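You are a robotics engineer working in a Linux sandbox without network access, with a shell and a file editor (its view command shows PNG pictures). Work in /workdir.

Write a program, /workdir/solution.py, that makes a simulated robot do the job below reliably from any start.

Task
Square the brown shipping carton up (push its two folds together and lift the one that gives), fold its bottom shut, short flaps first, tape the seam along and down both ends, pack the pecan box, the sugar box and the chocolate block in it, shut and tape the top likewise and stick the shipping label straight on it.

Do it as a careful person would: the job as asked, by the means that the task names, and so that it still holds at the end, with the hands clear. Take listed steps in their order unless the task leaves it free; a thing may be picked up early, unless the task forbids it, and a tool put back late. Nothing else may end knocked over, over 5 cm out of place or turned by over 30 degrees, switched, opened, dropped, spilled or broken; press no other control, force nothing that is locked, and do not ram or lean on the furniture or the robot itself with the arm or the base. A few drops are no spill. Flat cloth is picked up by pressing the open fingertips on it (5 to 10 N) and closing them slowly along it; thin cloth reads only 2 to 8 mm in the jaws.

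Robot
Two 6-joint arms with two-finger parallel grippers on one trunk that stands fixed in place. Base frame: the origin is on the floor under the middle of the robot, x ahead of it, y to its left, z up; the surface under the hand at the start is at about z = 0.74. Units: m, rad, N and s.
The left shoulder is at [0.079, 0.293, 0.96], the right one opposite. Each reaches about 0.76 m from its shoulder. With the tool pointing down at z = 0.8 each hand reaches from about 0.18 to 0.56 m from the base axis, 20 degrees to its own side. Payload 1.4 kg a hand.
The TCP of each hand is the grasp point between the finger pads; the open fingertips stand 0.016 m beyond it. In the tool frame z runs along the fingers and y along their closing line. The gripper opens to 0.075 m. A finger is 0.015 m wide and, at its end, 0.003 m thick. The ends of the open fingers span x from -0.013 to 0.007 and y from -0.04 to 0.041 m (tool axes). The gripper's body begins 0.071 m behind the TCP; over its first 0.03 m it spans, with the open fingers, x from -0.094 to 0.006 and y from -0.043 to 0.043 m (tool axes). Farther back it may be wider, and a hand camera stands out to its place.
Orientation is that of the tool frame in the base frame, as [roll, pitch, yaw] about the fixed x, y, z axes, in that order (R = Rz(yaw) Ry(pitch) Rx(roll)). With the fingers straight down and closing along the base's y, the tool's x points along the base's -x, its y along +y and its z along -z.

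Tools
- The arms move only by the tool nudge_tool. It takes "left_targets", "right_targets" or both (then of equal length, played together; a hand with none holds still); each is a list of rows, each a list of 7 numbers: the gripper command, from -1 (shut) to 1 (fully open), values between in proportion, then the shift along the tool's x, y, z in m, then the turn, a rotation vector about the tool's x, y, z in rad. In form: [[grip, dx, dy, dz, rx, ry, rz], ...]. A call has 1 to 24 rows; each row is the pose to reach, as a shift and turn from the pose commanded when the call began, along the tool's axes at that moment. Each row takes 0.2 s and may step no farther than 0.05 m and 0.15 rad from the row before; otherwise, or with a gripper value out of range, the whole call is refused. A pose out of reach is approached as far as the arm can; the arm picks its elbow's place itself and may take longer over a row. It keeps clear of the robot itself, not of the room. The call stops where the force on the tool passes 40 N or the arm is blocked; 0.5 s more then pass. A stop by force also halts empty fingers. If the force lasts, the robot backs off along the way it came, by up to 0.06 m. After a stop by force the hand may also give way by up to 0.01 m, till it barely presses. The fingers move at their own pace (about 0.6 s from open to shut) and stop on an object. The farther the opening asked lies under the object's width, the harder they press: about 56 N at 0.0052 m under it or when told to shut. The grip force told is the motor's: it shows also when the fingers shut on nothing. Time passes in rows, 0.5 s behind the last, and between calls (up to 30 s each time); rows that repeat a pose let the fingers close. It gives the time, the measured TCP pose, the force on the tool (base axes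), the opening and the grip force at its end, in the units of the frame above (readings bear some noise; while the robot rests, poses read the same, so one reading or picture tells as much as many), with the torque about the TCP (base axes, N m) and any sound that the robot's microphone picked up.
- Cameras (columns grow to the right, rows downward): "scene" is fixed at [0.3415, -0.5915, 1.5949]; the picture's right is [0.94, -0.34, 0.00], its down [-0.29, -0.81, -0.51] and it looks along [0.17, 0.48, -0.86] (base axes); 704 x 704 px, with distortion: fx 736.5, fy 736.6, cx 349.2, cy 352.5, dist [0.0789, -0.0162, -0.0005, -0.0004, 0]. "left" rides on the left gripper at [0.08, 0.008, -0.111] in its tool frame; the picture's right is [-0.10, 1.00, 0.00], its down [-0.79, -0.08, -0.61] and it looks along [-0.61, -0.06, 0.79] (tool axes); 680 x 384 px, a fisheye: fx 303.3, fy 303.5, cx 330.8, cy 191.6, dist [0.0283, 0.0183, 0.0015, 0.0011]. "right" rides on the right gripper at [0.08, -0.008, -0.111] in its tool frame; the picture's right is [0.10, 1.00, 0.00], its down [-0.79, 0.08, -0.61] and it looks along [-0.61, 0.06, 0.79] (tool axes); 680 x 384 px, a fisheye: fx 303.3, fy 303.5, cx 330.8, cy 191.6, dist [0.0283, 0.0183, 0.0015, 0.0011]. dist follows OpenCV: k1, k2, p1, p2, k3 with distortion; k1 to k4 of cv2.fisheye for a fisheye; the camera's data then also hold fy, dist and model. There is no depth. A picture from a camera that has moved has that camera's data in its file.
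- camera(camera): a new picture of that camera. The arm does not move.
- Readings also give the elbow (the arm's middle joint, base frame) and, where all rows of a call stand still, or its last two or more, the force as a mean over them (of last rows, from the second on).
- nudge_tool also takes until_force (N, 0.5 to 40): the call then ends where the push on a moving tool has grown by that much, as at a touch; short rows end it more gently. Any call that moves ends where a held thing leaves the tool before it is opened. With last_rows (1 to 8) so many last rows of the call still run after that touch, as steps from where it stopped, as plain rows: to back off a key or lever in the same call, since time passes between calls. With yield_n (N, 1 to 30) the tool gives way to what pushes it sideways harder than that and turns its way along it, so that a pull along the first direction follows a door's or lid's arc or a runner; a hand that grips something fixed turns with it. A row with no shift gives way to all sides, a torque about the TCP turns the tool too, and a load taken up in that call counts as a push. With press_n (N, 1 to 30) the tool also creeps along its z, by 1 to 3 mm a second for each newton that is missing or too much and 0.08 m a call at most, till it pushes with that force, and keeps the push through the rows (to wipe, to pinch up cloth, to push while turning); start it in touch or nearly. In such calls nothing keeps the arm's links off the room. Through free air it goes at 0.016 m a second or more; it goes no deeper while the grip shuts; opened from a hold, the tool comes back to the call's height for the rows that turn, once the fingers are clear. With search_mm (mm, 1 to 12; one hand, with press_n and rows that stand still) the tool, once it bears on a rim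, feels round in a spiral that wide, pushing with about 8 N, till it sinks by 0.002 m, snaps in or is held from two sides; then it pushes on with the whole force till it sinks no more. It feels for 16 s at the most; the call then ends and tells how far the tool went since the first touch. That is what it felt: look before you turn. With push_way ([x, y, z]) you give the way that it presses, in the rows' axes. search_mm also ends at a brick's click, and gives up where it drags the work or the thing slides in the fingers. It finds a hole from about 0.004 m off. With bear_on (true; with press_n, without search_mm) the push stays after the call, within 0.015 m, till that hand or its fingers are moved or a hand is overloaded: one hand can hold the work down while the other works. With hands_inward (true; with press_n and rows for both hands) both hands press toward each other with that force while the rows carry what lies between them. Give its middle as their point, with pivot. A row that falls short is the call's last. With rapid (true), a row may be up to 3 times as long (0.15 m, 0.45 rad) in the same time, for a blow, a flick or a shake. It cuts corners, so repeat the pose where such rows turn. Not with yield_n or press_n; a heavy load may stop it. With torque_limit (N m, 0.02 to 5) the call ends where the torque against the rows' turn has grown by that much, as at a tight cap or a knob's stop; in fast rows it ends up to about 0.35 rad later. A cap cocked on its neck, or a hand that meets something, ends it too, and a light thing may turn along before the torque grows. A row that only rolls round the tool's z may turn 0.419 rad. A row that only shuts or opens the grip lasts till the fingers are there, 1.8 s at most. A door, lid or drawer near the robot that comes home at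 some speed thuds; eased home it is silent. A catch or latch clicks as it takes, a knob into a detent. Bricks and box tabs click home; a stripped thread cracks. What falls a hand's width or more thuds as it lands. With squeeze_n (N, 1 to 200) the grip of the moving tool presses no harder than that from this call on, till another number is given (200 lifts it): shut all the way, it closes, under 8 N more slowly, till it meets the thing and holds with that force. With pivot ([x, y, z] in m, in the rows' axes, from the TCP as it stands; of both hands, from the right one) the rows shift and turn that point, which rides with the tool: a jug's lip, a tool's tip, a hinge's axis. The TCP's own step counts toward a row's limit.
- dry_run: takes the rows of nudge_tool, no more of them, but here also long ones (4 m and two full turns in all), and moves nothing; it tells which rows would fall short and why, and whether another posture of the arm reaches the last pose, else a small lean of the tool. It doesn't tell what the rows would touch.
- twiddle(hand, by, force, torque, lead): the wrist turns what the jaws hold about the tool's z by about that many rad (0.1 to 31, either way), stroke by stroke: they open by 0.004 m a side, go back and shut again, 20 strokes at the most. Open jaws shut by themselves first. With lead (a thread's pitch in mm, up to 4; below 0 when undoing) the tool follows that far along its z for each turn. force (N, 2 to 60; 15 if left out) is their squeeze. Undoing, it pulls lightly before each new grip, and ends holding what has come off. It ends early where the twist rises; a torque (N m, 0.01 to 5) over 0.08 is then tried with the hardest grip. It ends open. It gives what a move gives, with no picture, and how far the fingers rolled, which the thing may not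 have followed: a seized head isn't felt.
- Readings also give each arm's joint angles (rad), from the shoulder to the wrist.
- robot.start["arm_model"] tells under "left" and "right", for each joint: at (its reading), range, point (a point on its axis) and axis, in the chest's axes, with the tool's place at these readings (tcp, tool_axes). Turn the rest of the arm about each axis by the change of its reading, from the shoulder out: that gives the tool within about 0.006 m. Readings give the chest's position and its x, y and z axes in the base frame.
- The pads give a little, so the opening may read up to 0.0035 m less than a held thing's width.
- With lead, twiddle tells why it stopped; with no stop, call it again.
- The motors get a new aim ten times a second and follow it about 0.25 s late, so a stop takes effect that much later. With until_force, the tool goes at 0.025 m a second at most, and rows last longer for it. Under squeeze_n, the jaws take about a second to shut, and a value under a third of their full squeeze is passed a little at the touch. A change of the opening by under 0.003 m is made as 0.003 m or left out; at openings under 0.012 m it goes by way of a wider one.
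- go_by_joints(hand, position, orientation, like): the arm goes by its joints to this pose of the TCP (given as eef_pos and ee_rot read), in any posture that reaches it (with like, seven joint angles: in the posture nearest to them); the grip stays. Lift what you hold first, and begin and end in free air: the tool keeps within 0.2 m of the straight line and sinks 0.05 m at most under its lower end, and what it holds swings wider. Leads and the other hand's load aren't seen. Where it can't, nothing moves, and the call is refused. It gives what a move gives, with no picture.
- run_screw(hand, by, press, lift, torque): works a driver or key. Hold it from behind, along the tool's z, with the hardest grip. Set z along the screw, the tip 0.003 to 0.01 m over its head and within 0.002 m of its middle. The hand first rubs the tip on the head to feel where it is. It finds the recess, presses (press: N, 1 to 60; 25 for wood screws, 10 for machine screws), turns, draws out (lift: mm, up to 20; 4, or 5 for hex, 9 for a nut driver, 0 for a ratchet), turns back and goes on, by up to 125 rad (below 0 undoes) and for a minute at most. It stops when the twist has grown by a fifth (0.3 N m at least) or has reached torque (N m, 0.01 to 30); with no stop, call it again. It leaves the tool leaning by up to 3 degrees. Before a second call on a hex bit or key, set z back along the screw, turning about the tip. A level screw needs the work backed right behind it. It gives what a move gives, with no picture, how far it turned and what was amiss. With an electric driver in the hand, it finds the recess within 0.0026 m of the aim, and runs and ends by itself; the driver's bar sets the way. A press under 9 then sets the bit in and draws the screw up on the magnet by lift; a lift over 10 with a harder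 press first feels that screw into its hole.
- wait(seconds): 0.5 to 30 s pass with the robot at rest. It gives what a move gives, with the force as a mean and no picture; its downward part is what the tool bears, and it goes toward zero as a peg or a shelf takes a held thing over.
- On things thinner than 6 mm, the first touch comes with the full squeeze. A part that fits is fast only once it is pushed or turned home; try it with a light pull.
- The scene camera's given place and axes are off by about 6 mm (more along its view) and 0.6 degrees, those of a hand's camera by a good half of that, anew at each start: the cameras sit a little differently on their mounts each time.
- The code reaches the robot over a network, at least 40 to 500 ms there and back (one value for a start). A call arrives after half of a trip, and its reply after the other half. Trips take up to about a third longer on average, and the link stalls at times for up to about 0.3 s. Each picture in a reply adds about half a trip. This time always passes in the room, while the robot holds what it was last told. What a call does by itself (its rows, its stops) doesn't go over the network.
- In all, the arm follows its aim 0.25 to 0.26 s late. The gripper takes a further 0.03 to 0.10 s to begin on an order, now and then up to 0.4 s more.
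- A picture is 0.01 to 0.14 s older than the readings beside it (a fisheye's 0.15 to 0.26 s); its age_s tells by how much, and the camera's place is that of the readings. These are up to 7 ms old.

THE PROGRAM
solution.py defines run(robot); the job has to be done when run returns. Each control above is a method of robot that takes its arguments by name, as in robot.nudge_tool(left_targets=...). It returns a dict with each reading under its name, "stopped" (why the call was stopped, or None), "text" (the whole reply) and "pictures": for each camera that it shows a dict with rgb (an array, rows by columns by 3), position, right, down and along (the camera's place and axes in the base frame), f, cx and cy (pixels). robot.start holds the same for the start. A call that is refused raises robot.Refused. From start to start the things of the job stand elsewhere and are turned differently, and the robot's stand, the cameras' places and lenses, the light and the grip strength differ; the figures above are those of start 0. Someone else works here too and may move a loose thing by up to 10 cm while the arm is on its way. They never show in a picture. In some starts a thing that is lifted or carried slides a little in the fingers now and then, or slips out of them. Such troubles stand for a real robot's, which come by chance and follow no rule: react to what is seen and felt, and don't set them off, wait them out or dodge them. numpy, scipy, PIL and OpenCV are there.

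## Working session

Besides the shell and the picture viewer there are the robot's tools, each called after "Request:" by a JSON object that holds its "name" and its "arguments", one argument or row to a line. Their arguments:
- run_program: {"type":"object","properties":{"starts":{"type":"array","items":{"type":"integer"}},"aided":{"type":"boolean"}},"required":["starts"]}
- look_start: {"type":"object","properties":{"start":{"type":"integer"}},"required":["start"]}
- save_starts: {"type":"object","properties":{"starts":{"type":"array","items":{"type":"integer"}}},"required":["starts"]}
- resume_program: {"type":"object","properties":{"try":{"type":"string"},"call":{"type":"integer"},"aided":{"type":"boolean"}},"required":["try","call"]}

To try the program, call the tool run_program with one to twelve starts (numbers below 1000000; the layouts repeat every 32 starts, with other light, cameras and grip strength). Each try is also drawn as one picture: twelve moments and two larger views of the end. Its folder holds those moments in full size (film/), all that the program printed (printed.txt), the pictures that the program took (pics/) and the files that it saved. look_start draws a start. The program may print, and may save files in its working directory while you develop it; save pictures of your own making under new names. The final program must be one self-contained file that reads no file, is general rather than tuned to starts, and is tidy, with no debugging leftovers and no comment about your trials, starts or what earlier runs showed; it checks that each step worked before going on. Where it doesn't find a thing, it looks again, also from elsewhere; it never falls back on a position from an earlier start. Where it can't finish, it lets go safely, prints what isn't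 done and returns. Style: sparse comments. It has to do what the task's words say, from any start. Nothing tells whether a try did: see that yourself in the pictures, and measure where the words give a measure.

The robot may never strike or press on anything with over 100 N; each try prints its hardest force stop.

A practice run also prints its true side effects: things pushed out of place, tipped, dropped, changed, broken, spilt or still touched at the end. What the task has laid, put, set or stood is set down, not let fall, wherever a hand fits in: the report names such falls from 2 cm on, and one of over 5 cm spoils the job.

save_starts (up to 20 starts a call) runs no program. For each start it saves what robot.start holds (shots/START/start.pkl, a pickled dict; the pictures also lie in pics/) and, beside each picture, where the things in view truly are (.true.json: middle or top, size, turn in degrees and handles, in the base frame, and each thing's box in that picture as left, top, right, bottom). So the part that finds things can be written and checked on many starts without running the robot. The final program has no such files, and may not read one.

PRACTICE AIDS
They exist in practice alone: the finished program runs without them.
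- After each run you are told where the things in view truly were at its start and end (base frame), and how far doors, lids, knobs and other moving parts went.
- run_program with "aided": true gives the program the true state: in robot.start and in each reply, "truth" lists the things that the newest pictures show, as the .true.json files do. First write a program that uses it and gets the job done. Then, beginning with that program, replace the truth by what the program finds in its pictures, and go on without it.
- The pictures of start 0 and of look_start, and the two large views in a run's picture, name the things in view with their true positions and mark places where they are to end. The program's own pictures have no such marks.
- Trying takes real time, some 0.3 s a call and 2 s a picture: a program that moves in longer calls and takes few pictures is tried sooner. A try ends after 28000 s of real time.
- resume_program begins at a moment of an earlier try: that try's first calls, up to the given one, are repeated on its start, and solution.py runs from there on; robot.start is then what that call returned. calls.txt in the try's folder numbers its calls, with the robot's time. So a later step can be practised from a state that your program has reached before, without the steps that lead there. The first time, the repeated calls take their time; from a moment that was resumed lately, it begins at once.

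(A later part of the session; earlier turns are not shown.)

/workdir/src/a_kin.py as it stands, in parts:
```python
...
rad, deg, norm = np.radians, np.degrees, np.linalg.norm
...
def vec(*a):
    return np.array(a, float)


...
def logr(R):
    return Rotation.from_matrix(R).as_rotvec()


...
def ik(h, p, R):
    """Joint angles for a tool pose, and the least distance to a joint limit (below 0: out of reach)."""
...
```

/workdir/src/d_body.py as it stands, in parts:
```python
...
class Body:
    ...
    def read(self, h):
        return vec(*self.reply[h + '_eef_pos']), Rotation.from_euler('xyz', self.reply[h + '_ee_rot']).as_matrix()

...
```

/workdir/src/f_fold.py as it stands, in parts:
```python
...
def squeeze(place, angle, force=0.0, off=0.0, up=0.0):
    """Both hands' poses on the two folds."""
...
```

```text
                                                                                                                                                                                                                                                                                                                                                                                                                                                                                                                                                                                                                                                                                                                                                                                                                                                                                                                                                                                                                                                                                                                                                                                                                                                                                                                                                                                                                                                                                                                                                                                                                             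                                                                                                                                                                                                                                                                                                                                                                                                                                                                                                                                                                           

FAIL square the carton up: stopped in row 3 (left hand): the arm was blocked (hand on something outside); the commanded pose is now the measured one
FAIL square the carton up: stopped in row 4 (left hand): the arm was blocked (hand on something outside); the commanded pose is now the measured one
FAIL square the carton up: the carton is not square
calls 119 time 207 real 323

start 2: the program ran to its end; ended at 108 s after 70 calls; force stops 0; side effects: kit carton back is still touched; picture: runs/082_start2/film.png
truly, at the start (base frame, m): pecan box middle [0.379, 0.396, 0.762], turned -109.0 degrees; brown shipping carton inside top [0.367, 0.157, 0.823], turned -125.0 degrees; sugar box middle [0.312, -0.25, 0.762], turned -111.0 degrees; chocolate block middle [0.273, 0.351, 0.753], turned 81.0 degrees; shipping label middle [0.478, 0.347, 0.815], turned -87.0 degrees; label feeder middle [0.504, 0.349, 0.777], turned -87.0 degrees; brown shipping carton left bottom flap middle [0.349, 0.206, 0.748], turned to 0.0 degrees (shut 90.0, open 0.0); brown shipping carton front bottom flap middle [0.328, 0.183, 0.742], turned to 0.0 degrees (shut 90.0, open 0.0); brown shipping carton left wall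 middle [0.425, 0.153, 0.748], turned to 2.0 degrees (shut 90.0, open 0.0); red tape gun middle [0.555, -0.271, 0.769], turned 12.0 degrees; brown shipping carton right top flap middle [0.376, -0.08, 0.745], turned to -0.0 degrees (shut 90.0, open 0.0); brown shipping carton back top flap middle [0.396, -0.058, 0.751], turned to 0.0 degrees (shut 90.0, open 0.0); brown shipping carton left top flap middle [0.501, 0.101, 0.748], turned to 0.0 degrees (shut 90.0, open 0.0); brown shipping carton right wall middle [0.299, -0.028, 0.745], turned to 2.0 degrees (shut 90.0, open 0.0); brown shipping carton back bottom flap middle [0.237, 0.052, 0.751], turned to 0.0 degrees (shut 90.0, open 0.0); brown shipping carton front top flap middle [0.487, 0.074, 0.742], turned to 0.0 degrees (shut 90.0, open 0.0)
truly, at the end (base frame, m): brown shipping carton middle [0.38, 0.139, 0.746], turned -116.0 degrees; pecan box middle [0.379, 0.396, 0.762], turned -109.0 degrees; brown shipping carton inside top [0.334, 0.158, 0.827], turned -116.0 degrees; sugar box middle [0.312, -0.25, 0.762], turned -111.0 degrees; chocolate block middle [0.273, 0.351, 0.753], turned 81.0 degrees; shipping label middle [0.478, 0.347, 0.815], turned -87.0 degrees; brown shipping carton back wall middle [0.311, -0.005, 0.749], turned to 178.0 degrees (shut 90.0, open 0.0); brown shipping carton left wall middle [0.393, 0.166, 0.753], turned to 2.0 degrees (shut 90.0, open 0.0); brown shipping carton back top flap middle [0.397, -0.047, 0.749], turned to 0.0 degrees (shut 90.0, open 0.0); brown shipping carton left bottom flap middle [0.31, 0.206, 0.753], turned to 0.0 degrees (shut 90.0, open 0.0); brown shipping carton left top flap middle [0.477, 0.126, 0.753], turned to 0.0 degrees (shut 90.0,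 open 0.0); brown shipping carton back bottom flap middle [0.224, 0.037, 0.749], turned to 0.0 degrees (shut 90.0, open 0.0); brown shipping carton front bottom flap middle [0.294, 0.181, 0.746], turned to 0.0 degrees (shut 90.0, open 0.0); brown shipping carton front top flap middle [0.467, 0.097, 0.746], turned to 0.0 degrees (shut 90.0, open 0.0); label feeder middle [0.504, 0.349, 0.777], turned -87.0 degrees; leaflet middle [0.714, 0.082, 0.873], turned -82.0 degrees
truly, parts that move: brown shipping carton left bottom flap turns from 90 (shut) to 0 (open) degrees: 0 at the start, 0 to 0 on the way, 0 at the end; brown shipping carton front bottom flap turns from 90 (shut) to 0 (open) degrees: 0 at the start, 0 to 0 on the way, 0 at the end; brown shipping carton left wall turns from 90 (shut) to 0 (open) degrees: 2 at the start, 2 to 2 on the way, 2 at the end; brown shipping carton right top flap turns from 90 (shut) to 0 (open) degrees: -0 at the start, -0 to -0 on the way, 0 at the end; brown shipping carton back top flap turns from 90 (shut) to 0 (open) degrees: 0 at the start, 0 to 0 on the way, 0 at the end; brown shipping carton left top flap turns from 90 (shut) to 0 (open) degrees: 0 at the start, 0 to 0 on the way, 0 at the end; brown shipping carton right wall turns from 90 (shut) to 0 (open) degrees: 2 at the start, 2 to 2 on the way, 2 at the end; brown shipping carton back bottom flap turns from 90 (shut) to 0 (open) degrees: 0 at the start, 0 to 0 on the way, 0 at the end
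                                                                                                                                                                                                                                                                                                                                                                                                                                                                                                                                                                                                                                                                                                                                                                                                                                                                                                                                                                                                                                                                                                                                                                                                                                                                                                                                                                                                                                                                                                                                                                                                                                                                                                                                                                                                                                                                                                                                                                                                                                                                                                                                                                                                                      
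[0]
[1]
FAIL square the carton up: row 7 (row 7: the arm would meet the robot's body; short by 0.009 m and 0.035 rad)
FAIL square the carton up: row 7 (row 7: the arm would meet the robot's body; short by 0.004 m and 0.017 rad)
FAIL square the carton up: row 7 (row 7: the arm would meet the robot's body; short by 0.008 m and 0.017 rad)
calls 70 time 108 real 209

start 3: the program ran to its end; ended at 155 s after 94 calls; force stops 0; side effects: none; picture: runs/082_start3/film.png
truly, at the start (base frame, m): brown shipping carton middle [0.493, 0.048, 0.742], turned -87.0 degrees; pecan box middle [0.471, 0.261, 0.762], turned -88.0 degrees; brown shipping carton inside top [0.443, 0.045, 0.823], turned -87.0 degrees; sugar box middle [0.371, -0.305, 0.762], turned 99.0 degrees; chocolate block middle [0.356, 0.277, 0.753], turned 84.0 degrees; shipping label middle [0.606, 0.274, 0.815], turned -68.0 degrees; brown shipping carton left bottom flap middle [0.399, 0.073, 0.748], turned to 0.0 degrees (shut 90.0, open 0.0); brown shipping carton back bottom flap middle [0.406, -0.117, 0.751], turned to 0.0 degrees (shut 90.0, open 0.0); brown shipping carton front bottom flap middle [0.396, 0.043, 0.742], turned to 0.0 degrees (shut 90.0, open 0.0); brown shipping carton right bottom flap middle [0.411, -0.147, 0.745], turned to -0.0 degrees (shut 90.0, open 0.0); brown shipping carton left wall middle [0.491, 0.078, 0.748], turned to 2.0 degrees (shut 90.0, open 0.0); brown shipping carton back wall middle [0.502, -0.111, 0.751], turned to 178.0 degrees (shut 90.0, open 0.0); brown shipping carton right wall middle [0.504, -0.142, 0.745], turned to 2.0 degrees (shut 90.0, open 0.0); brown shipping carton left top flap middle [0.583, 0.084, 0.748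], turned to 0.0 degrees (shut 90.0, open 0.0); label feeder middle [0.63, 0.283, 0.777], turned -68.0 degrees; brown shipping carton front top flap middle [0.589, 0.054, 0.742], turned to 0.0 degrees (shut 90.0, open 0.0)
truly, at the end (base frame, m): brown shipping carton middle [0.407, 0.06, 0.742], turned -79.0 degrees; pecan box middle [0.471, 0.261, 0.762], turned -88.0 degrees; brown shipping carton inside top [0.358, 0.051, 0.823], turned -79.0 degrees; sugar box middle [0.371, -0.305, 0.762], turned 99.0 degrees; chocolate block middle [0.356, 0.277, 0.753], turned 84.0 degrees; shipping label middle [0.606, 0.274, 0.815], turned -68.0 degrees; brown shipping carton left wall middle [0.402, 0.09, 0.748], turned to 2.0 degrees (shut 90.0, open 0.0); brown shipping carton right wall middle [0.442, -0.127, 0.745], turned to 2.0 degrees (shut 90.0, open 0.0); brown shipping carton back wall middle [0.437, -0.097, 0.751], turned to 178.0 degrees (shut 90.0, open 0.0); brown shipping carton right bottom flap middle [0.351, -0.144, 0.745], turned to 0.0 degrees (shut 90.0, open 0.0); brown shipping carton left bottom flap middle [0.311, 0.073, 0.748], turned to 0.1 degrees (shut 90.0, open 0.0); brown shipping carton back bottom flap middle [0.342, -0.115, 0.751], turned to 0.1 degrees (shut 90.0, open 0.0); brown shipping carton left top flap middle [0.492, 0.107, 0.748], turned to 0.1 degrees (shut 90.0, open 0.0); brown shipping carton front bottom flap middle [0.312, 0.042, 0.742], turned to 0.0 degrees (shut 90.0, open 0.0); brown shipping carton right top flap middle [0.533, -0.109, 0.745], turned to -0.0 degrees (shut 90.0, open 0.0); brown shipping carton front top flap middle [0.502, 0.078, 0.742], turned to 0.0 degrees (shut 90.0, open 0.0)
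truly, parts that move: brown shipping carton left bottom flap turns from 90 (shut) to 0 (open) degrees: 0 at the start, 0 to 0.1 on the way, 0.1 at the end; brown shipping carton back bottom flap turns from 90 (shut) to 0 (open) degrees: 0 at the start, 0 to 0.1 on the way, 0.1 at the end; brown shipping carton front bottom flap turns from 90 (shut) to 0 (open) degrees: 0 at the start, 0 to 0.1 on the way, 0 at the end; brown shipping carton right bottom flap turns from 90 (shut) to 0 (open) degrees: -0 at the start, -0 to -0 on the way, 0 at the end; brown shipping carton left wall turns from 90 (shut) to 0 (open) degrees: 2 at the start, 2 to 9.9 on the way, 2 at the end; brown shipping carton back wall turns from 90 (shut) to 0 (open) degrees: 178 at the start, 170.1 to 178 on the way, 178 at the end; brown shipping carton right wall turns from 90 (shut) to 0 (open) degrees: 2 at the start, 2 to 9.9 on the way, 2 at the end; brown shipping carton left top flap turns from 90 (shut) to 0 (open) degrees: 0 at the start, 0 to 0.1 on the way, 0.1 at the end
                                                                                                                                                                                                                                                                                                                                                                                                                                                                                                                                                                                                                                                                                                                                                                                                                                                                                                                                                                                                                                                                                                                                                                                                                                                                                                                                                                               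                                                                                                                                                                                                                                                                                                                                                                                                                                                                                                                                                                                                                                                                                                                                                                                                                          
outside); the commanded pose is now the measured one
FAIL square the carton up: stopped in row 2 (left hand): the arm was blocked (hand on something outside); the commanded pose is now the measured one
FAIL square the carton up: stopped in row 2 (left hand): the arm was blocked (hand on something outside); the commanded pose is now the measured one
calls 94 time 154 real 264

start 4: the program ran to its end; ended at 960 s after 564 calls; force stops 0; side effects: none; picture: runs/082_start4/film.png
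truly, at the start (base frame, m): brown shipping carton middle [0.425, 0.05, 0.742], turned -90.0 degrees; pecan box middle [0.403, 0.26, 0.762], turned -87.0 degrees; brown shipping carton inside top [0.375, 0.05, 0.823], turned -90.0 degrees; sugar box middle [0.315, -0.3, 0.762], turned -92.0 degrees; chocolate block middle [0.273, 0.247, 0.753], turned 129.0 degrees; shipping label middle [0.518, 0.26, 0.815], turned -90.0 degrees; brown shipping carton back bottom flap middle [0.329, -0.11, 0.751], turned to 0.0 degrees (shut 90.0, open 0.0); brown shipping carton front bottom flap middle [0.329, 0.05, 0.742], turned to 0.0 degrees (shut 90.0, open 0.0); brown shipping carton left bottom flap middle [0.333, 0.08, 0.748], turned to 0.0 degrees (shut 90.0, open 0.0); brown shipping carton back wall middle [0.425, -0.11, 0.751], turned to 178.0 degrees (shut 90.0, open 0.0); brown shipping carton left wall middle [0.425, 0.08, 0.748], turned to 2.0 degrees (shut 90.0, open 0.0); brown shipping carton back top flap middle [0.521, -0.11, 0.751], turned to 0.0 degrees (shut 90.0, open 0.0); brown shipping carton front top flap middle [0.521, 0.05, 0.742], turned to 0.0 degrees (shut 90.0, open 0.0); brown shipping carton left top flap middle [0.517, 0.08, 0.748], turned to 0.0 degrees (shut 90.0, open 0.0); label feeder middle [0.544, 0.26, 0.777], turned -90.0 degrees; red tape gun middle [0.489, -0.366, 0.769], turned 10.0 degrees
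truly, at the end (base frame, m): brown shipping carton middle [0.422, -0.083, 0.797], turned 156.0 degrees; shipping label middle [0.439, -0.042, 0.855], turned -114.0 degrees; red tape gun middle [0.487, -0.362, 0.769], turned 10.0 degrees; brown shipping carton right top flap middle [0.387, 0.023, 0.849], turned to 89.9 degrees (shut 90.0, open 0.0); brown shipping carton right wall middle [0.349, 0.038, 0.797], turned to 87.6 degrees (shut 90.0, open 0.0); brown shipping carton back top flap middle [0.465, 0.032, 0.853], turned to 90.0 degrees (shut 90.0, open 0.0); brown shipping carton back wall middle [0.482, 0.07, 0.797], turned to 92.4 degrees (shut 90.0, open 0.0); brown shipping carton front top flap middle [0.438, -0.046, 0.853], turned to 90.1 degrees (shut 90.0, open 0.0); label feeder middle [0.544, 0.26, 0.777], turned -90.0 degrees; brown shipping carton back bottom flap middle [0.465, 0.032, 0.742], turned to 90.0 degrees (shut 90.0, open 0.0); brown shipping carton left wall middle [0.554, -0.052, 0.797], turned to 87.6 degrees (shut 90.0, open 0.0)
truly, parts that move: brown shipping carton back bottom flap turns from 90 (shut) to 0 (open) degrees: 0 at the start, -17.3 to 90.3 on the way, 90 at the end; brown shipping carton front bottom flap turns from 90 (shut) to 0 (open) degrees: 0 at the start, -0.9 to 90.5 on the way, 90 at the end; brown shipping carton left bottom flap turns from 90 (shut) to 0 (open) degrees: 0 at the start, 0 to 149.3 on the way, 89.7 at the end; brown shipping carton back wall turns from 90 (shut) to 0 (open) degrees: 178 at the start, 45 to 178 on the way, 92.4 at the end; brown shipping carton left wall turns from 90 (shut) to 0 (open) degrees: 2 at the start, 2 to 135 on the way, 87.6 at the end; brown shipping carton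 back top flap turns from 90 (shut) to 0 (open) degrees: 0 at the start, -1.1 to 90.3 on the way, 90 at the end; brown shipping carton front top flap turns from 90 (shut) to 0 (open) degrees: 0 at the start, -3.7 to 90.3 on the way, 90.1 at the end; brown shipping carton left top flap turns from 90 (shut) to 0 (open) degrees: 0 at the start, -0.7 to 145.1 on the way, 89.9 at the end
                                                                                                                                                                                                                                                                                                                                                                                                                                                                                                                                                                                                                                                                                                                                                                                                                                                                                                                                                                                                                                                                                                                                                                                                                                                                                                                                                                                                                                                                                                                                                                                                                                                                                                                                                                                                                                                                                                                                                                                                                                                                                              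                                                                                                                                                                                                                                                                                                                                                                                                                 
[0]
[1]
[2]
[3]
[4]
[5]
[6]
[7]
[8]
[9]
[10]
[11]
[12]
calls 564 time 960 real 1773

start 5: the program ran to its end; ended at 750 s after 459 calls; force stops 0; side effects: none; picture: runs/082_start5/film.png
truly, at the start (base frame, m): pecan box middle [0.442, 0.373, 0.762], turned 73.0 degrees; brown shipping carton inside top [0.422, 0.098, 0.823], turned -95.0 degrees; sugar box middle [0.345, -0.241, 0.762], turned -80.0 degrees; chocolate block middle [0.31, 0.326, 0.753], turned -73.0 degrees; shipping label middle [0.542, 0.306, 0.815], turned -95.0 degrees; brown shipping carton back bottom flap middle [0.363, -0.057, 0.751], turned to 0.0 degrees (shut 90.0, open 0.0); brown shipping carton right bottom flap middle [0.364, -0.088, 0.745], turned to -0.0 degrees (shut 90.0, open 0.0); brown shipping carton front bottom flap middle [0.376, 0.102, 0.742], turned to 0.0 degrees (shut 90.0, open 0.0); brown shipping carton left bottom flap middle [0.382, 0.132, 0.748], turned to 0.0 degrees (shut 90.0, open 0.0); brown shipping carton back wall middle [0.459, -0.065, 0.751], turned to 178.0 degrees (shut 90.0, open 0.0); brown shipping carton right wall middle [0.456, -0.095, 0.745], turned to 2.0 degrees (shut 90.0, open 0.0); label feeder middle [0.568, 0.304, 0.777], turned -95.0 degrees; brown shipping carton left wall middle [0.474, 0.124, 0.748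], turned to 2.0 degrees (shut 90.0, open 0.0); brown shipping carton back top flap middle [0.555, -0.073, 0.751], turned to 0.0 degrees (shut 90.0, open 0.0); brown shipping carton right top flap middle [0.549, -0.103, 0.745], turned to -0.0 degrees (shut 90.0, open 0.0); brown shipping carton front top flap middle [0.568, 0.087, 0.742], turned to 0.0 degrees (shut 90.0, open 0.0)
truly, at the end (base frame, m): brown shipping carton middle [0.413, -0.079, 0.797], turned 156.0 degrees; shipping label middle [0.542, 0.306, 0.815], turned -95.0 degrees; red tape gun middle [0.7, -0.42, 0.767], turned 92.0 degrees; brown shipping carton right top flap middle [0.379, 0.028, 0.849], turned to 90.2 degrees (shut 90.0, open 0.0); brown shipping carton back top flap middle [0.46, 0.044, 0.877], turned to 53.2 degrees (shut 90.0, open 0.0); brown shipping carton right wall middle [0.341, 0.043, 0.797], turned to 87.6 degrees (shut 90.0, open 0.0); brown shipping carton back wall middle [0.474, 0.073, 0.797], turned to 92.4 degrees (shut 90.0, open 0.0); brown shipping carton front top flap middle [0.426, -0.049, 0.877], turned to 53.3 degrees (shut 90.0, open 0.0); label feeder middle [0.568, 0.304, 0.777], turned -95.0 degrees; brown shipping carton left top flap middle [0.507, -0.033, 0.849], turned to 89.9 degrees (shut 90.0, open 0.0); brown shipping carton left wall middle [0.545, -0.048, 0.797], turned to 87.6 degrees (shut 90.0, open 0.0)
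truly, parts that move: brown shipping carton back bottom flap turns from 90 (shut) to 0 (open) degrees: 0 at the start, -19.2 to 90.3 on the way, 90 at the end; brown shipping carton right bottom flap turns from 90 (shut) to 0 (open) degrees: -0 at the start, -0 to 146.2 on the way, 89.7 at the end; brown shipping carton front bottom flap turns from 90 (shut) to 0 (open) degrees: 0 at the start, -1.4 to 90.4 on the way, 90 at the end; brown shipping carton left bottom flap turns from 90 (shut) to 0 (open) degrees: 0 at the start, 0 to 146.8 on the way, 89.7 at the end; brown shipping carton back wall turns from 90 (shut) to 0 (open) degrees: 178 at the start, 45 to 178 on the way, 92.4 at the end; brown shipping carton right wall turns from 90 (shut) to 0 (open) degrees: 2 at the start, 2 to 135 on the way, 87.6 at the end; brown shipping carton left wall turns from 90 (shut) to 0 (open) degrees: 2 at the start, 2 to 135 on the way, 87.6 at the end; brown shipping carton back top flap turns from 90 (shut) to 0 (open) degrees: 0 at the start, -1.2 to 90.3 on the way, 53.2 at the end
                                                                                                                                                                                                                                                                                                                                                                                                                                                                                                                                                                                                                                                                                                                                                                                                                                                                                                                                                                                                                                                                                                                                                                                                                                                                                                                                                    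                                                                                                                                                                                                                                                                                                                                                                                                                                                                                                                                                                                                                                                                                                                                                                                                                                                                                                                                      
[0]
[1]
[2]
[3]
[4]
[5]
[6]
[7]
[8]
[9]
[10]
FAIL shut and tape the top: the tape gun is not to be seen
FAIL shut and tape the top: the right hand has no free way to [ 0.58 -0.59  0.83]
FAIL shut and tape the top: the right hand has no free way to [ 0.51 -0.54  0.82]
calls 459 time 750 real 1227

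start 6: the program ran to its end; ended at 990 s after 579 calls; force stops 0; side effects: none; picture: runs/082_start6/film.png
truly, at the start (base frame, m): brown shipping carton middle [0.454, 0.108, 0.742], turned -83.0 degrees; pecan box middle [0.525, 0.306, 0.762], turned -119.0 degrees; brown shipping carton inside top [0.404, 0.102, 0.823], turned -83.0 degrees; sugar box middle [0.409, -0.235, 0.762], turned -83.0 degrees; chocolate block middle [0.398, 0.311, 0.753], turned -149.0 degrees; shipping label middle [0.686, 0.313, 0.815], turned -92.0 degrees; brown shipping carton back bottom flap middle [0.377, -0.062, 0.751], turned to 0.0 degrees (shut 90.0, open 0.0); brown shipping carton right bottom flap middle [0.384, -0.092, 0.745], turned to -0.0 degrees (shut 90.0, open 0.0); brown shipping carton front bottom flap middle [0.358, 0.097, 0.742], turned to 0.0 degrees (shut 90.0, open 0.0); brown shipping carton left bottom flap middle [0.358, 0.127, 0.748], turned to 0.0 degrees (shut 90.0, open 0.0); brown shipping carton back wall middle [0.472, -0.051, 0.751], turned to 178.0 degrees (shut 90.0, open 0.0); brown shipping carton left wall middle [0.45, 0.138, 0.748], turned to 2.0 degrees (shut 90.0, open 0.0); brown shipping carton right wall middle [0.476, -0.081, 0.745], turned to 2.0 degrees (shut 90.0, open 0.0); brown shipping carton left top flap middle [0.542, 0.149, 0.748], turned to 0.0 degrees (shut 90.0, open 0.0); brown shipping carton front top flap middle [0.549, 0.119, 0.742], turned to 0.0 degrees (shut 90.0, open 0.0); brown shipping carton back top flap middle [0.568, -0.04, 0.751], turned to 0.0 degrees (shut 90.0, open 0.0)
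truly, at the end (base frame, m): brown shipping carton middle [0.415, -0.07, 0.797], turned 156.0 degrees; shipping label middle [0.429, -0.031, 0.855], turned -115.0 degrees; brown shipping carton right top flap middle [0.382, 0.037, 0.849], turned to 89.8 degrees (shut 90.0, open 0.0); red tape gun middle [0.598, -0.285, 0.769], turned 9.0 degrees; brown shipping carton right wall middle [0.344, 0.053, 0.797], turned to 87.6 degrees (shut 90.0, open 0.0); brown shipping carton back top flap middle [0.46, 0.045, 0.853], turned to 89.9 degrees (shut 90.0, open 0.0); brown shipping carton back wall middle [0.477, 0.082, 0.797], turned to 92.4 degrees (shut 90.0, open 0.0); brown shipping carton front top flap middle [0.432, -0.033, 0.853], turned to 90.1 degrees (shut 90.0, open 0.0); brown shipping carton left top flap middle [0.51, -0.025, 0.849], turned to 89.8 degrees (shut 90.0, open 0.0); brown shipping carton left wall middle [0.548, -0.04, 0.797], turned to 87.6 degrees (shut 90.0, open 0.0)
truly, parts that move: brown shipping carton back bottom flap turns from 90 (shut) to 0 (open) degrees: 0 at the start, -10.8 to 90.3 on the way, 90 at the end; brown shipping carton right bottom flap turns from 90 (shut) to 0 (open) degrees: -0 at the start, -0 to 144.3 on the way, 89.7 at the end; brown shipping carton front bottom flap turns from 90 (shut) to 0 (open) degrees: 0 at the start, -0.3 to 90.4 on the way, 90 at the end; brown shipping carton left bottom flap turns from 90 (shut) to 0 (open) degrees: 0 at the start, 0 to 147.8 on the way, 89.7 at the end; brown shipping carton back wall turns from 90 (shut) to 0 (open) degrees: 178 at the start, 45 to 178 on the way, 92.4 at the end; brown shipping carton left wall turns from 90 (shut) to 0 (open) degrees: 2 at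 the start, 2 to 135 on the way, 87.6 at the end; brown shipping carton right wall turns from 90 (shut) to 0 (open) degrees: 2 at the start, 2 to 135 on the way, 87.6 at the end; brown shipping carton left top flap turns from 90 (shut) to 0 (open) degrees: 0 at the start, -2 to 145.8 on the way, 89.8 at the end
                                                                                                                                                                                                                                                                                                                                                                                                                                                                                                                                                                                                                                                                                                                                                                                                                                                                                                                                                                                                                                                                                                                                                                                                                                                                                                                                                                                                                                                                                                                                                                                                                                                                                                                                                                                                                                                                                                                                                                                                                                                                                                                                                                       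                                                                                                                                                                                                                                                                                                                                        
[0]
[1]
[2]
[3]
[4]
[5]
[6]
[7]
[8]
[9]
[10]
[11]
[12]
calls 579 time 989 real 1669

start 7: the program ran to its end; ended at 797 s after 456 calls; force stops 0; side effects: none; picture: runs/082_start7/film.png
truly, at the start (base frame, m): brown shipping carton middle [0.475, 0.05, 0.742], turned -90.0 degrees; pecan box middle [0.453, 0.26, 0.762], turned -87.0 degrees; brown shipping carton inside top [0.425, 0.05, 0.823], turned -90.0 degrees; sugar box middle [0.321, -0.37, 0.762], turned -70.0 degrees; chocolate block middle [0.331, 0.239, 0.753], turned -89.0 degrees; shipping label middle [0.568, 0.26, 0.815], turned -90.0 degrees; brown shipping carton back bottom flap middle [0.379, -0.11, 0.751], turned to 0.0 degrees (shut 90.0, open 0.0); brown shipping carton right bottom flap middle [0.383, -0.14, 0.745], turned to -0.0 degrees (shut 90.0, open 0.0); brown shipping carton back wall middle [0.475, -0.11, 0.751], turned to 178.0 degrees (shut 90.0, open 0.0); brown shipping carton right wall middle [0.475, -0.14, 0.745], turned to 2.0 degrees (shut 90.0, open 0.0); brown shipping carton front bottom flap middle [0.379, 0.05, 0.742], turned to 0.0 degrees (shut 90.0, open 0.0); brown shipping carton left bottom flap middle [0.383, 0.08, 0.748], turned to 0.0 degrees (shut 90.0, open 0.0); label feeder middle [0.594, 0.26, 0.777], turned -90.0 degrees; brown shipping carton left wall middle [0.475, 0.08, 0.748], turned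 to 2.0 degrees (shut 90.0, open 0.0); brown shipping carton back top flap middle [0.571, -0.11, 0.751], turned to 0.0 degrees (shut 90.0, open 0.0); brown shipping carton right top flap middle [0.567, -0.14, 0.745], turned to -0.0 degrees (shut 90.0, open 0.0)
truly, at the end (base frame, m): brown shipping carton middle [0.428, -0.076, 0.797], turned 157.0 degrees; pecan box middle [0.47, 0.049, 0.77], turned 153.0 degrees; shipping label middle [0.568, 0.26, 0.815], turned -90.0 degrees; red tape gun middle [0.572, -0.36, 0.769], turned 76.0 degrees; brown shipping carton right top flap middle [0.393, 0.03, 0.85], turned to 88.9 degrees (shut 90.0, open 0.0); brown shipping carton back top flap middle [0.474, 0.047, 0.877], turned to 53.2 degrees (shut 90.0, open 0.0); brown shipping carton right wall middle [0.355, 0.045, 0.797], turned to 87.6 degrees (shut 90.0, open 0.0); brown shipping carton left wall middle [0.56, -0.043, 0.797], turned to 87.6 degrees (shut 90.0, open 0.0); brown shipping carton left top flap middle [0.522, -0.029, 0.848], turned to 91.5 degrees (shut 90.0, open 0.0); brown shipping carton back wall middle [0.487, 0.077, 0.797], turned to 92.4 degrees (shut 90.0, open 0.0); brown shipping carton front top flap middle [0.441, -0.046, 0.877], turned to 53.3 degrees (shut 90.0, open 0.0); label feeder middle [0.594, 0.26, 0.777], turned -90.0 degrees; leaflet middle [0.834, -0.05, 0.873], turned -90.0 degrees
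truly, parts that move: brown shipping carton back bottom flap turns from 90 (shut) to 0 (open) degrees: 0 at the start, -10.3 to 90.3 on the way, 90.1 at the end; brown shipping carton right bottom flap turns from 90 (shut) to 0 (open) degrees: -0 at the start, -0 to 146.5 on the way, 89.7 at the end; brown shipping carton back wall turns from 90 (shut) to 0 (open) degrees: 178 at the start, 45 to 178 on the way, 92.4 at the end; brown shipping carton right wall turns from 90 (shut) to 0 (open) degrees: 2 at the start, 2 to 135 on the way, 87.6 at the end; brown shipping carton front bottom flap turns from 90 (shut) to 0 (open) degrees: 0 at the start, -1 to 90.4 on the way, 90 at the end; brown shipping carton left bottom flap turns from 90 (shut) to 0 (open) degrees: 0 at the start, 0 to 148.2 on the way, 89.8 at the end; brown shipping carton left wall turns from 90 (shut) to 0 (open) degrees: 2 at the start, 2 to 135 on the way, 87.6 at the end; brown shipping carton back top flap turns from 90 (shut) to 0 (open) degrees: 0 at the start, -1.2 to 90.3 on the way, 53.2 at the end
                                                                                                                                                                                                                                                                                                                                                                                                                                                                                                                                                                                                                                                                                                                                                                                                                                                                                                                                                                                                                                                                                                                                                                                                                                                                                                                                                    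                                                                                                                                                                                                                                                                                                                                                                                                                                                                                                                                                                                                                                                                                                                                                                                                                                                                                                                                 
[0]
[1]
[2]
[3]
[4]
[5]
[6]
[7]
[8]
[9]
[10]
FAIL shut and tape the top: the right hand cannot reach [ 0.57 -0.43  0.82]
FAIL shut and tape the top: the right hand cannot reach [ 0.57 -0.41  0.87]
FAIL shut and tape the top: the right hand cannot reach [ 0.57 -0.41  0.87]
calls 456 time 796 real 1342

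start 9: the program ran to its end; ended at 231 s after 132 calls; force stops 0; side effects: none; picture: runs/082_start9/film.png
truly, at the start (base frame, m): brown shipping carton middle [0.425, 0.0, 0.742], turned -90.0 degrees; pecan box middle [0.367, 0.239, 0.762], turned -77.0 degrees; brown shipping carton inside top [0.375, 0.0, 0.823], turned -90.0 degrees; sugar box middle [0.315, -0.35, 0.762], turned -92.0 degrees; chocolate block middle [0.267, 0.226, 0.753], turned 104.0 degrees; shipping label middle [0.518, 0.21, 0.815], turned -90.0 degrees; brown shipping carton front bottom flap middle [0.329, 0.0, 0.742], turned to 0.0 degrees (shut 90.0, open 0.0); brown shipping carton left bottom flap middle [0.333, 0.03, 0.748], turned to 0.0 degrees (shut 90.0, open 0.0); brown shipping carton back bottom flap middle [0.329, -0.16, 0.751], turned to 0.0 degrees (shut 90.0, open 0.0); brown shipping carton left wall middle [0.425, 0.03, 0.748], turned to 2.0 degrees (shut 90.0, open 0.0); brown shipping carton back wall middle [0.425, -0.16, 0.751], turned to 178.0 degrees (shut 90.0, open 0.0); brown shipping carton left top flap middle [0.517, 0.03, 0.748], turned to 0.0 degrees (shut 90.0, open 0.0); brown shipping carton front top flap middle [0.521, 0.0, 0.742], turned to 0.0 degrees (shut 90.0, open 0.0); brown shipping carton back top flap middle [0.521, -0.16, 0.751], turned to 0.0 degrees (shut 90.0, open 0.0); label feeder middle [0.544, 0.21, 0.777], turned -90.0 degrees
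truly, at the end (base frame, m): brown shipping carton middle [0.408, 0.026, 0.742], turned -84.0 degrees; pecan box middle [0.367, 0.239, 0.762], turned -77.0 degrees; brown shipping carton inside top [0.359, 0.021, 0.823], turned -84.0 degrees; sugar box middle [0.315, -0.35, 0.762], turned -92.0 degrees; chocolate block middle [0.267, 0.226, 0.753], turned 104.0 degrees; shipping label middle [0.518, 0.21, 0.815], turned -90.0 degrees; brown shipping carton left bottom flap middle [0.313, 0.046, 0.748], turned to 0.0 degrees (shut 90.0, open 0.0); brown shipping carton left wall middle [0.405, 0.056, 0.748], turned to 2.0 degrees (shut 90.0, open 0.0); brown shipping carton front bottom flap middle [0.312, 0.016, 0.742], turned to 0.1 degrees (shut 90.0, open 0.0); brown shipping carton right bottom flap middle [0.337, -0.173, 0.745], turned to -0.0 degrees (shut 90.0, open 0.0); brown shipping carton back bottom flap middle [0.329, -0.143, 0.751], turned to 0.0 degrees (shut 90.0, open 0.0); brown shipping carton left top flap middle [0.496, 0.066, 0.749], turned to -0.1 degrees (shut 90.0, open 0.0); label feeder middle [0.544, 0.21, 0.777], turned -90.0 degrees; brown shipping carton right wall middle [0.429, -0.163, 0.745], turned to 2.0 degrees (shut 90.0, open 0.0); red tape gun middle [0.489, -0.416, 0.769], turned 10.0 degrees; brown shipping carton back wall middle [0.425, -0.133, 0.751], turned to 178.0 degrees (shut 90.0, open 0.0)
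truly, parts that move: brown shipping carton front bottom flap turns from 90 (shut) to 0 (open) degrees: 0 at the start, 0 to 0.1 on the way, 0.1 at the end; brown shipping carton left bottom flap turns from 90 (shut) to 0 (open) degrees: 0 at the start, 0 to 0 on the way, 0 at the end; brown shipping carton back bottom flap turns from 90 (shut) to 0 (open) degrees: 0 at the start, 0 to 0 on the way, 0 at the end; brown shipping carton left wall turns from 90 (shut) to 0 (open) degrees: 2 at the start, 2 to 9.1 on the way, 2 at the end; brown shipping carton back wall turns from 90 (shut) to 0 (open) degrees: 178 at the start, 170.9 to 178 on the way, 178 at the end; brown shipping carton left top flap turns from 90 (shut) to 0 (open) degrees: 0 at the start, -0.1 to 0 on the way, -0.1 at the end; brown shipping carton front top flap turns from 90 (shut) to 0 (open) degrees: 0 at the start, 0 to 0.4 on the way, 0.3 at the end; brown shipping carton back top flap turns from 90 (shut) to 0 (open) degrees: 0 at the start, 0 to 0.1 on the way, 0.1 at the end
                                                                                                                                                                                                                                                                                                                                                                                                                                                                                                                                                                                                                                                                                                                                                                                                                                                                                                                                                                                                                                                                                                                                                                                                                                                                                                                                                                                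                                                                                                                                                                                                                                                                                                                                                                                                                                                                                                                                                                                                                                                                                                                                                                                                                        

FAIL square the carton up: stopped in row 2 (left hand): the arm was blocked (hand on something outside); the commanded pose is now the measured one
FAIL square the carton up: stopped in row 3 (left hand): the arm was blocked (hand on something outside); the commanded pose is now the measured one
FAIL square the carton up: the carton is not square
calls 132 time 231 real 338

start 10: the program ran to its end; ended at 241 s after 150 calls; force stops 0; side effects: none; picture: runs/082_start10/film.png
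truly, at the start (base frame, m): brown shipping carton middle [0.402, 0.057, 0.742], turned -82.0 degrees; pecan box middle [0.449, 0.386, 0.762], turned -100.0 degrees; brown shipping carton inside top [0.353, 0.049, 0.823], turned -82.0 degrees; sugar box middle [0.401, -0.325, 0.762], turned -86.0 degrees; chocolate block middle [0.408, 0.248, 0.753], turned 94.0 degrees; shipping label middle [0.607, 0.24, 0.815], turned -110.0 degrees; brown shipping carton back bottom flap middle [0.33, -0.116, 0.751], turned to 0.0 degrees (shut 90.0, open 0.0); brown shipping carton front bottom flap middle [0.306, 0.043, 0.742], turned to 0.0 degrees (shut 90.0, open 0.0); brown shipping carton left bottom flap middle [0.306, 0.073, 0.748], turned to 0.0 degrees (shut 90.0, open 0.0); brown shipping carton right bottom flap middle [0.338, -0.145, 0.745], turned to -0.0 degrees (shut 90.0, open 0.0); brown shipping carton back wall middle [0.425, -0.102, 0.751], turned to 178.0 degrees (shut 90.0, open 0.0); brown shipping carton left wall middle [0.397, 0.086, 0.748], turned to 2.0 degrees (shut 90.0, open 0.0); brown shipping carton right wall middle [0.429, -0.132, 0.745], turned to 2.0 degrees (shut 90.0, open 0.0); brown shipping carton left top flap middle [0.489, 0.1, 0.748], turned to 0.0 degrees (shut 90.0, open 0.0); brown shipping carton back top flap middle [0.52, -0.088, 0.751], turned to 0.0 degrees (shut 90.0, open 0.0); brown shipping carton front top flap middle [0.497, 0.071, 0.742], turned to 0.0 degrees (shut 90.0, open 0.0)
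truly, at the end (base frame, m): pecan box middle [0.449, 0.386, 0.762], turned -100.0 degrees; brown shipping carton inside top [0.409, -0.005, 0.823], turned -93.0 degrees; sugar box middle [0.401, -0.327, 0.762], turned -86.0 degrees; chocolate block middle [0.408, 0.248, 0.753], turned 94.0 degrees; shipping label middle [0.607, 0.24, 0.815], turned -110.0 degrees; brown shipping carton left bottom flap middle [0.368, 0.028, 0.748], turned to 0.0 degrees (shut 90.0, open 0.0); brown shipping carton back bottom flap middle [0.355, -0.162, 0.751], turned to 0.0 degrees (shut 90.0, open 0.0); brown shipping carton right bottom flap middle [0.358, -0.192, 0.745], turned to -0.0 degrees (shut 90.0, open 0.0); brown shipping carton front bottom flap middle [0.363, -0.002, 0.742], turned to 0.1 degrees (shut 90.0, open 0.0); brown shipping carton right wall middle [0.45, -0.197, 0.745], turned to 2.0 degrees (shut 90.0, open 0.0); brown shipping carton back wall middle [0.452, -0.167, 0.751], turned to 178.0 degrees (shut 90.0, open 0.0); brown shipping carton left wall middle [0.46, 0.023, 0.748], turned to 2.0 degrees (shut 90.0, open 0.0); brown shipping carton right top flap middle [0.542, -0.201, 0.745], turned to -0.0 degrees (shut 90.0, open 0.0)
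truly, parts that move: brown shipping carton back bottom flap turns from 90 (shut) to 0 (open) degrees: 0 at the start, 0 to 0 on the way, 0 at the end; brown shipping carton front bottom flap turns from 90 (shut) to 0 (open) degrees: 0 at the start, 0 to 0.1 on the way, 0.1 at the end; brown shipping carton left bottom flap turns from 90 (shut) to 0 (open) degrees: 0 at the start, 0 to 0 on the way, 0 at the end; brown shipping carton right bottom flap turns from 90 (shut) to 0 (open) degrees: -0 at the start, -0 to -0 on the way, -0 at the end; brown shipping carton back wall turns from 90 (shut) to 0 (open) degrees: 178 at the start, 177.9 to 178 on the way, 178 at the end; brown shipping carton left wall turns from 90 (shut) to 0 (open) degrees: 2 at the start, 2 to 2.1 on the way, 2 at the end; brown shipping carton right wall turns from 90 (shut) to 0 (open) degrees: 2 at the start, 2 to 2.1 on the way, 2 at the end; brown shipping carton left top flap turns from 90 (shut) to 0 (open) degrees: 0 at the start, 0 to 0 on the way, 0 at the end
                                                                                                                                                                                                                                                                                                                                                                                                                                                                                                                                                                                                                                                                                                                                                                                                                                                                                                                                                                                                                                                                                                                                                                                                                                                                                                                                                                                        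                                                                                                                                                                                                                                                                                                                                                                                                                                                                                                                                                                                                                                                                                                                                                                                                                                                                                                          
[0]
[1]
FAIL square the carton up: stopped in row 2 (left hand): the arm was blocked (hand on something outside); the commanded pose is now the measured one
FAIL square the carton up: the carton is not square
FAIL square the carton up: the carton is not square
calls 150 time 241 real 359
```

```bash
cd /workdir; for s in 0 1 3 9 10 4 5 6 7; do echo "== $s"; sed -n '/^CK 1 /,/^CK 2 /p' runs/082_start$s/printed.txt | grep -E '^#|^square' | head -9 | cut -c1-130; done
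```

```text
== 0
#39 flat [ 0.545 -0.126 23.337] -> [ 0.4  -0.08  0.  ]
#51 saw flat ca (542 -79 4) e(134 -2 1) 0.17 3.1
#51 saw flat ca (416 -87 3) e(8 -10 0) 0.95 2.7
#51 flat [ 0.416 -0.087  2.957] -> [ 0.416 -0.087  2.957]
#55 contact l(405 106 739) F[ 0 -2 -2] r(424 -273 744) F[ 0  2 -1]
square the carton up: stopped in row 1 (left hand): the arm was blocked (hand on something outside); the commanded pose is now the
#66 flat [ 0.416 -0.087  2.957] -> [ 0.416 -0.087  2.957]
#70 contact l(414 88 742) F[-1  2  0] r(424 -250 749) F[ 1 -2 -3]
#75 pressed l(429 -58 840) F[ 0  1 -5] r(377 -133 804) F[ 1 -1 -4]
== 1
#39 flat [ 0.464 -0.082 -0.462] -> [ 0.4  -0.06 10.  ]
#51 saw flat ca (408 -60 10) e(-9 -2 -1) 0.91 2.7
#51 flat [ 0.408 -0.06   9.61 ] -> [ 0.4  -0.06 10.  ]
#55 contact l(375 131 739) F[ 1 -2 -2] r(439 -244 744) F[ 0  2 -1]
square the carton up: stopped in row 3 (left hand): the arm was blocked (hand on something outside); the commanded pose is now the
#64 flat [ 0.408 -0.06   9.61 ] -> [ 0.4  -0.06 10.  ]
#69 contact l(379 124 742) F[ 1 -1 -3] r(442 -250 744) F[ 0  3 -1]
square the carton up: stopped in row 4 (left hand): the arm was blocked (hand on something outside); the commanded pose is now the
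#77 flat [ 0.408 -0.06   9.61 ] -> [ 0.4  -0.06 10.  ]
== 3
#39 flat [ 0.499 -0.03   3.504] -> [ 0.42 -0.02 10.  ]
#51 saw flat ca (493 -6 13) e(65 14 2) 0.23 2.5
#51 saw flat ca (429 -18 11) e(1 2 0) 0.90 2.2
#51 flat [ 0.429 -0.018 11.391] -> [ 0.429 -0.018 11.391]
#55 contact l(390 172 739) F[ 1 -2 -2] r(466 -199 746) F[ 0  2 -2]
square the carton up: stopped in row 1 (left hand): the arm was blocked (hand on something outside); the commanded pose is now the
#66 flat [ 0.429 -0.018 11.391] -> [ 0.429 -0.018 11.391]
#70 contact l(400 172 741) F[-1 -1  0] r(465 -198 746) F[ 0  1 -3]
square the carton up: stopped in row 2 (left hand): the arm was blocked (hand on something outside); the commanded pose is now the
== 9
#39 flat [ 0.431 -0.08   0.232] -> [ 0.42 -0.08 10.  ]
#51 saw flat ca (426 -79 9) e(6 -1 0) 0.95 3.4
#51 flat [ 0.426 -0.079  9.416] -> [ 0.426 -0.079  9.416]
#55 contact l(391 128 742) F[ 2 -5 -8] r(453 -254 743) F[0 1 0]
square the carton up: stopped in row 2 (left hand): the arm was blocked (hand on something outside); the commanded pose is now the
#65 flat [ 0.426 -0.079  9.416] -> [ 0.426 -0.079  9.416]
#70 contact l(391 130 742) F[ 3 -6 -9] r(446 -246 744) F[ 1 -1 -2]
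square the carton up: stopped in row 3 (left hand): the arm was blocked (hand on something outside); the commanded pose is now the
#79 flat [ 0.426 -0.079  9.416] -> [ 0.426 -0.079  9.416]
== 10
#39 flat [ 0.406 -0.011 10.837] -> [ 0.46 -0.02  0.  ]
#51 saw flat ca (457 -17 1) e(-6 15 2) 0.86 2.9
#51 flat [ 0.457 -0.017  0.68 ] -> [ 0.457 -0.017  0.68 ]
#55 contact l(451 176 738) F[ 0 -2 -2] r(460 -201 747) F[ 0  2 -2]
square the carton up: stopped in row 2 (left hand): the arm was blocked (hand on something outside); the commanded pose is now the
#65 flat [ 0.457 -0.017  0.68 ] -> [ 0.457 -0.017  0.68 ]
#69 contact l(454 150 741) F[0 4 0] r(465 -178 753) F[ 0 -2 -2]
#74 pressed l(444 19 804) F[ 1  2 -4] r(437 -52 818) F[-1 -1 -3]
#78 30 l(462 41 796) F[ 1  3 -4] r(447 -103 833) F[-1 -2 -3]
== 4
#39 flat [ 0.418 -0.025 -0.226] -> [  0.42  -0.06 -10.  ]
#51 saw flat ca (423 -57 -16) e(-8 6 0) 0.92 3.0
#51 flat [  0.423  -0.057 -16.288] -> [  0.42  -0.06 -10.  ]
#61 saw flat ca (419 -61 -8) e(-7 5 0) 0.93 3.4
#61 flat [ 0.419 -0.061 -8.095] -> [ 0.419 -0.061 -8.095]
#65 contact l(442 133 738) F[ 0 -2 -3] r(394 -246 746) F[ 1  2 -1]
#70 pressed l(441 123 740) F[ -3 -25  -2] r(395 -237 766) F[ 3 25 -1]
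#74 30 l(441 110 743) F[ -2 -17   1] r(399 -239 821) F[ 2 16 -4]
#77 55 l(444 63 756) F[ -1 -13   0] r(411 -231 881) F[ 1  9 -9]
== 5
#39 flat [ 0.459  0.013 -4.628] -> [0.4  0.02 0.  ]
#51 saw flat ca (407 21 2) e(-6 -2 -1) 0.96 3.8
#51 flat [0.407 0.021 1.765] -> [0.407 0.021 1.765]
#55 contact l(399 223 740) F[ 1 -4 -5] r(413 -160 748) F[ 0  2 -2]
#60 pressed l(399 213 742) F[  2 -27  -5] r(408 -152 766) F[-1 25 -1]
#64 30 l(396 198 742) F[  1 -18   0] r(422 -155 822) F[-1 15 -4]
#67 55 l(404 143 752) F[  1 -12   1] r(438 -139 888) F[-1  8 -9]
#69 75 l(414 64 776) F[ 0 -3  1] r(428 -120 898) F[-1  1 -5]
#71 95 l(409 33 772) F[ 0 -1  2] r(416 -120 887) F[-1  0 -1]
== 6
#39 flat [0.459 0.024 5.928] -> [ 0.44  0.02 10.  ]
#51 saw flat ca (447 22 9) e(-4 -2 -1) 0.92 3.1
#51 flat [0.447 0.022 8.87 ] -> [0.447 0.022 8.87 ]
#55 contact l(416 214 740) F[ 1 -2 -4] r(476 -162 745) F[ 0  2 -1]
#60 pressed l(418 206 741) F[  4 -26  -3] r(472 -151 764) F[-5 24 -1]
#64 30 l(418 192 743) F[  3 -17   2] r(481 -153 818) F[-3 14 -4]
#67 55 l(434 136 756) F[  2 -11   1] r(497 -130 890) F[-2  6 -9]
#69 75 l(451 60 781) F[ 1 -3  1] r(480 -113 896) F[-1  0 -5]
#71 95 l(450 31 777) F[ 0 -1  2] r(472 -114 887) F[ 0  0 -2]
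== 7
#39 flat [ 0.46  -0.036 -1.048] -> [ 0.42 -0.06  0.  ]
#51 saw flat ca (428 -55 -1) e(-16 -6 -1) 0.97 3.7
#51 flat [ 0.428 -0.055 -0.702] -> [ 0.42 -0.06  0.  ]
#55 contact l(429 143 740) F[ 0 -3 -3] r(426 -239 746) F[ 0  2 -1]
#60 pressed l(428 132 742) F[  1 -26  -3] r(423 -228 765) F[ 0 24 -1]
#64 30 l(428 115 744) F[  0 -17   2] r(434 -234 821) F[ 0 15 -5]
#67 55 l(437 67 756) F[  0 -12   1] r(446 -226 881) F[-1  8 -8]
#69 75 l(438 -17 783) F[ 0 -4  0] r(442 -198 897) F[-1  0 -6]
#71 95 l(429 -50 780) F[0 0 2] r(429 -200 887) F[ 0  1 -2]
```

```bash
cd /workdir; sed -n '55,62p' runs/082_start3/calls.txt | cut -c1-330; echo; sed -n '56,62p' runs/082_start1/calls.txt | cut -c1-200;  echo; sed -n '56,62p' runs/082_start0/calls.txt | cut -c1-200; python3 - <<'E'
exec(open('/workdir/dev/lib.py').read())
for place in (vec(0.429,-0.018,11.4),vec(0.408,-0.06,9.6),vec(0.416,-0.087,3),vec(0.457,-0.017,0.7),vec(0.426,-0.079,9.4),vec(0.419,-0.061,-8),vec(0.407,0.021,1.8),vec(0.447,0.022,8.9),vec(0.428,-0.055,-0.7)):
    a=squeeze(place,11,0)['left']
    for F in (22,28):
        b=squeeze(place,11,F)['left']; print(place,F,'d',(b[0]-a[0]).round(3),'rot',deg(norm(logr(b[1]@a[1].T))).round(1),'dq',deg(ik('left',*b)[0]-ik('left',*a)[0]).round(1))
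E
```

```text
55 102.6 s nudge_tool
56 104.2 s nudge_tool
57 105.7 s nudge_tool
58 107.1 s nudge_tool
59 108.2 s nudge_tool
60 109.6 s nudge_tool
61 110.6 s nudge_tool
62 111.5 s nudge_tool

56 106.9 s nudge_tool
57 108.5 s nudge_tool
58 110.4 s nudge_tool
59 111.4 s nudge_tool
60 112.4 s nudge_tool
61 114.0 s nudge_tool
62 115.0 s nudge_tool

56 100.5 s nudge_tool
57 101.9 s nudge_tool
58 103.1 s nudge_tool
59 104.1 s nudge_tool
60 105.5 s nudge_tool
61 106.3 s nudge_tool
62 107.2 s nudge_tool
[ 0.429 -0.018 11.4  ] 22 d [ 0.041 -0.113  0.06 ] rot 29.5 dq [  4.7  -1.3  -3.3 -15.6 -19.6   5.4]
[ 0.429 -0.018 11.4  ] 28 d [ 0.045 -0.142  0.084] rot 37.7 dq [  6.   -1.8  -4.3 -20.  -24.9   6.9]
[ 0.408 -0.06   9.6  ] 22 d [ 0.041 -0.122  0.07 ] rot 31.3 dq [  4.4  -1.6  -3.9 -18.3 -18.4   5.4]
[ 0.408 -0.06   9.6  ] 28 d [ 0.045 -0.152  0.099] rot 40.1 dq [  5.7  -2.1  -5.1 -23.4 -23.5   6.9]
[ 0.416 -0.087  3.   ] 22 d [ 0.017 -0.123  0.06 ] rot 29.5 dq [  5.3  -1.2  -3.2 -15.5 -19.6   5.4]
[ 0.416 -0.087  3.   ] 28 d [ 0.015 -0.154  0.085] rot 37.7 dq [  6.7  -1.7  -4.1 -19.9 -24.9   6.9]
[ 0.457 -0.017  0.7  ] 22 d [-0.005 -0.113  0.035] rot 25.8 dq [  6.2  -0.4  -1.4  -7.8 -21.7   5.4]
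[ 0.457 -0.017  0.7  ] 28 d [-0.011 -0.142  0.051] rot 33.0 dq [  7.9  -0.6  -1.9 -10.1 -27.7   6.9]
[ 0.426 -0.079  9.4  ] 22 d [ 0.038 -0.127  0.073] rot 31.7 dq [  4.7  -1.6  -3.9 -18.8 -18.2   5.4]
[ 0.426 -0.079  9.4  ] 28 d [ 0.04  -0.158  0.103] rot 40.6 dq [  6.   -2.2  -5.1 -24.1 -23.1   6.9]
[ 0.419 -0.061 -8.   ] 22 d [-0.026 -0.111  0.031] rot 25.4 dq [  6.4  -0.2  -1.1  -6.4 -21.9   5.4]
[ 0.419 -0.061 -8.   ] 28 d [-0.037 -0.138  0.046] rot 32.5 dq [  8.1  -0.4  -1.5  -8.4 -27.9   6.9]
[0.407 0.021 1.8  ] 22 d [-0.    -0.1    0.031] rot 25.0 dq [  5.3  -0.3  -1.2  -6.2 -21.9   5.4]
[0.407 0.021 1.8  ] 28 d [-0.004 -0.125  0.045] rot 32.0 dq [  6.8  -0.5  -1.6  -8.1 -28.    6.9]
[0.447 0.022 8.9  ] 22 d [ 0.022 -0.106  0.042] rot 26.5 dq [  5.3  -0.7  -2.1 -10.1 -21.2   5.4]
[0.447 0.022 8.9  ] 28 d [ 0.022 -0.134  0.06 ] rot 33.9 dq [  6.8  -1.   -2.7 -13.1 -27.    6.9]
[ 0.428 -0.055 -0.7  ] 22 d [-0.001 -0.115  0.043] rot 26.7 dq [  5.8  -0.7  -2.1 -10.4 -21.1   5.4]
[ 0.428 -0.055 -0.7  ] 28 d [-0.007 -0.144  0.061] rot 34.2 dq [  7.4  -1.   -2.7 -13.5 -26.9   6.9]
```

```bash
cd /workdir; grep -l "blocked" runs/0[0-7]*/printed.txt | tr '\n' ' '; grep -l "hands_inward\|press_n" dev/*.py | tr '\n' ' '; echo; for f in $(grep -l "blocked" runs/0[0-7]*/printed.txt | head -12); do echo $f; grep -m1 -B2 "blocked" $f | cut -c1-260; done
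```

```text
runs/012_start27/printed.txt 
runs/012_start27/printed.txt
#17 F32 t=14 | l p[0.408 0.209 0.754] e[ 13 130 -42] a[30.2 -2.1  8.9] F[-2. 29.  2.] w0.0000 | r p[ 0.41  -0.154  0.782] e[   0 -134  -50] a[-30.4   1.1  -8.1] F[ -2. -31.   4.] w0.0000
   T: lw=9.7 rw=9.7 bw=170.3 lbf=0.0 rbf=-0.0 ltf=0.0 rtf=-0.0 fbf=0.0 bbf=0.0 btf=0.0 c [0.421, 0.102, 0.742] y-90.0 t0 c inside [0.371, 0.102, 0.823] y-90.0 tNone
#19 F34 t=16 | l p[0.405 0.23  0.753] e[0 0 0] a[0. 0. 0.] F[-2.  3.  7.] w0.0000 | r p[ 0.404 -0.171  0.781] e[0 0 0] a[0. 0. 0.] F[-0. -0.  1.] w0.0000 STOP stopped in row 1 (left hand): the arm was blocked (hand on something outside); the commanded pose is 
```

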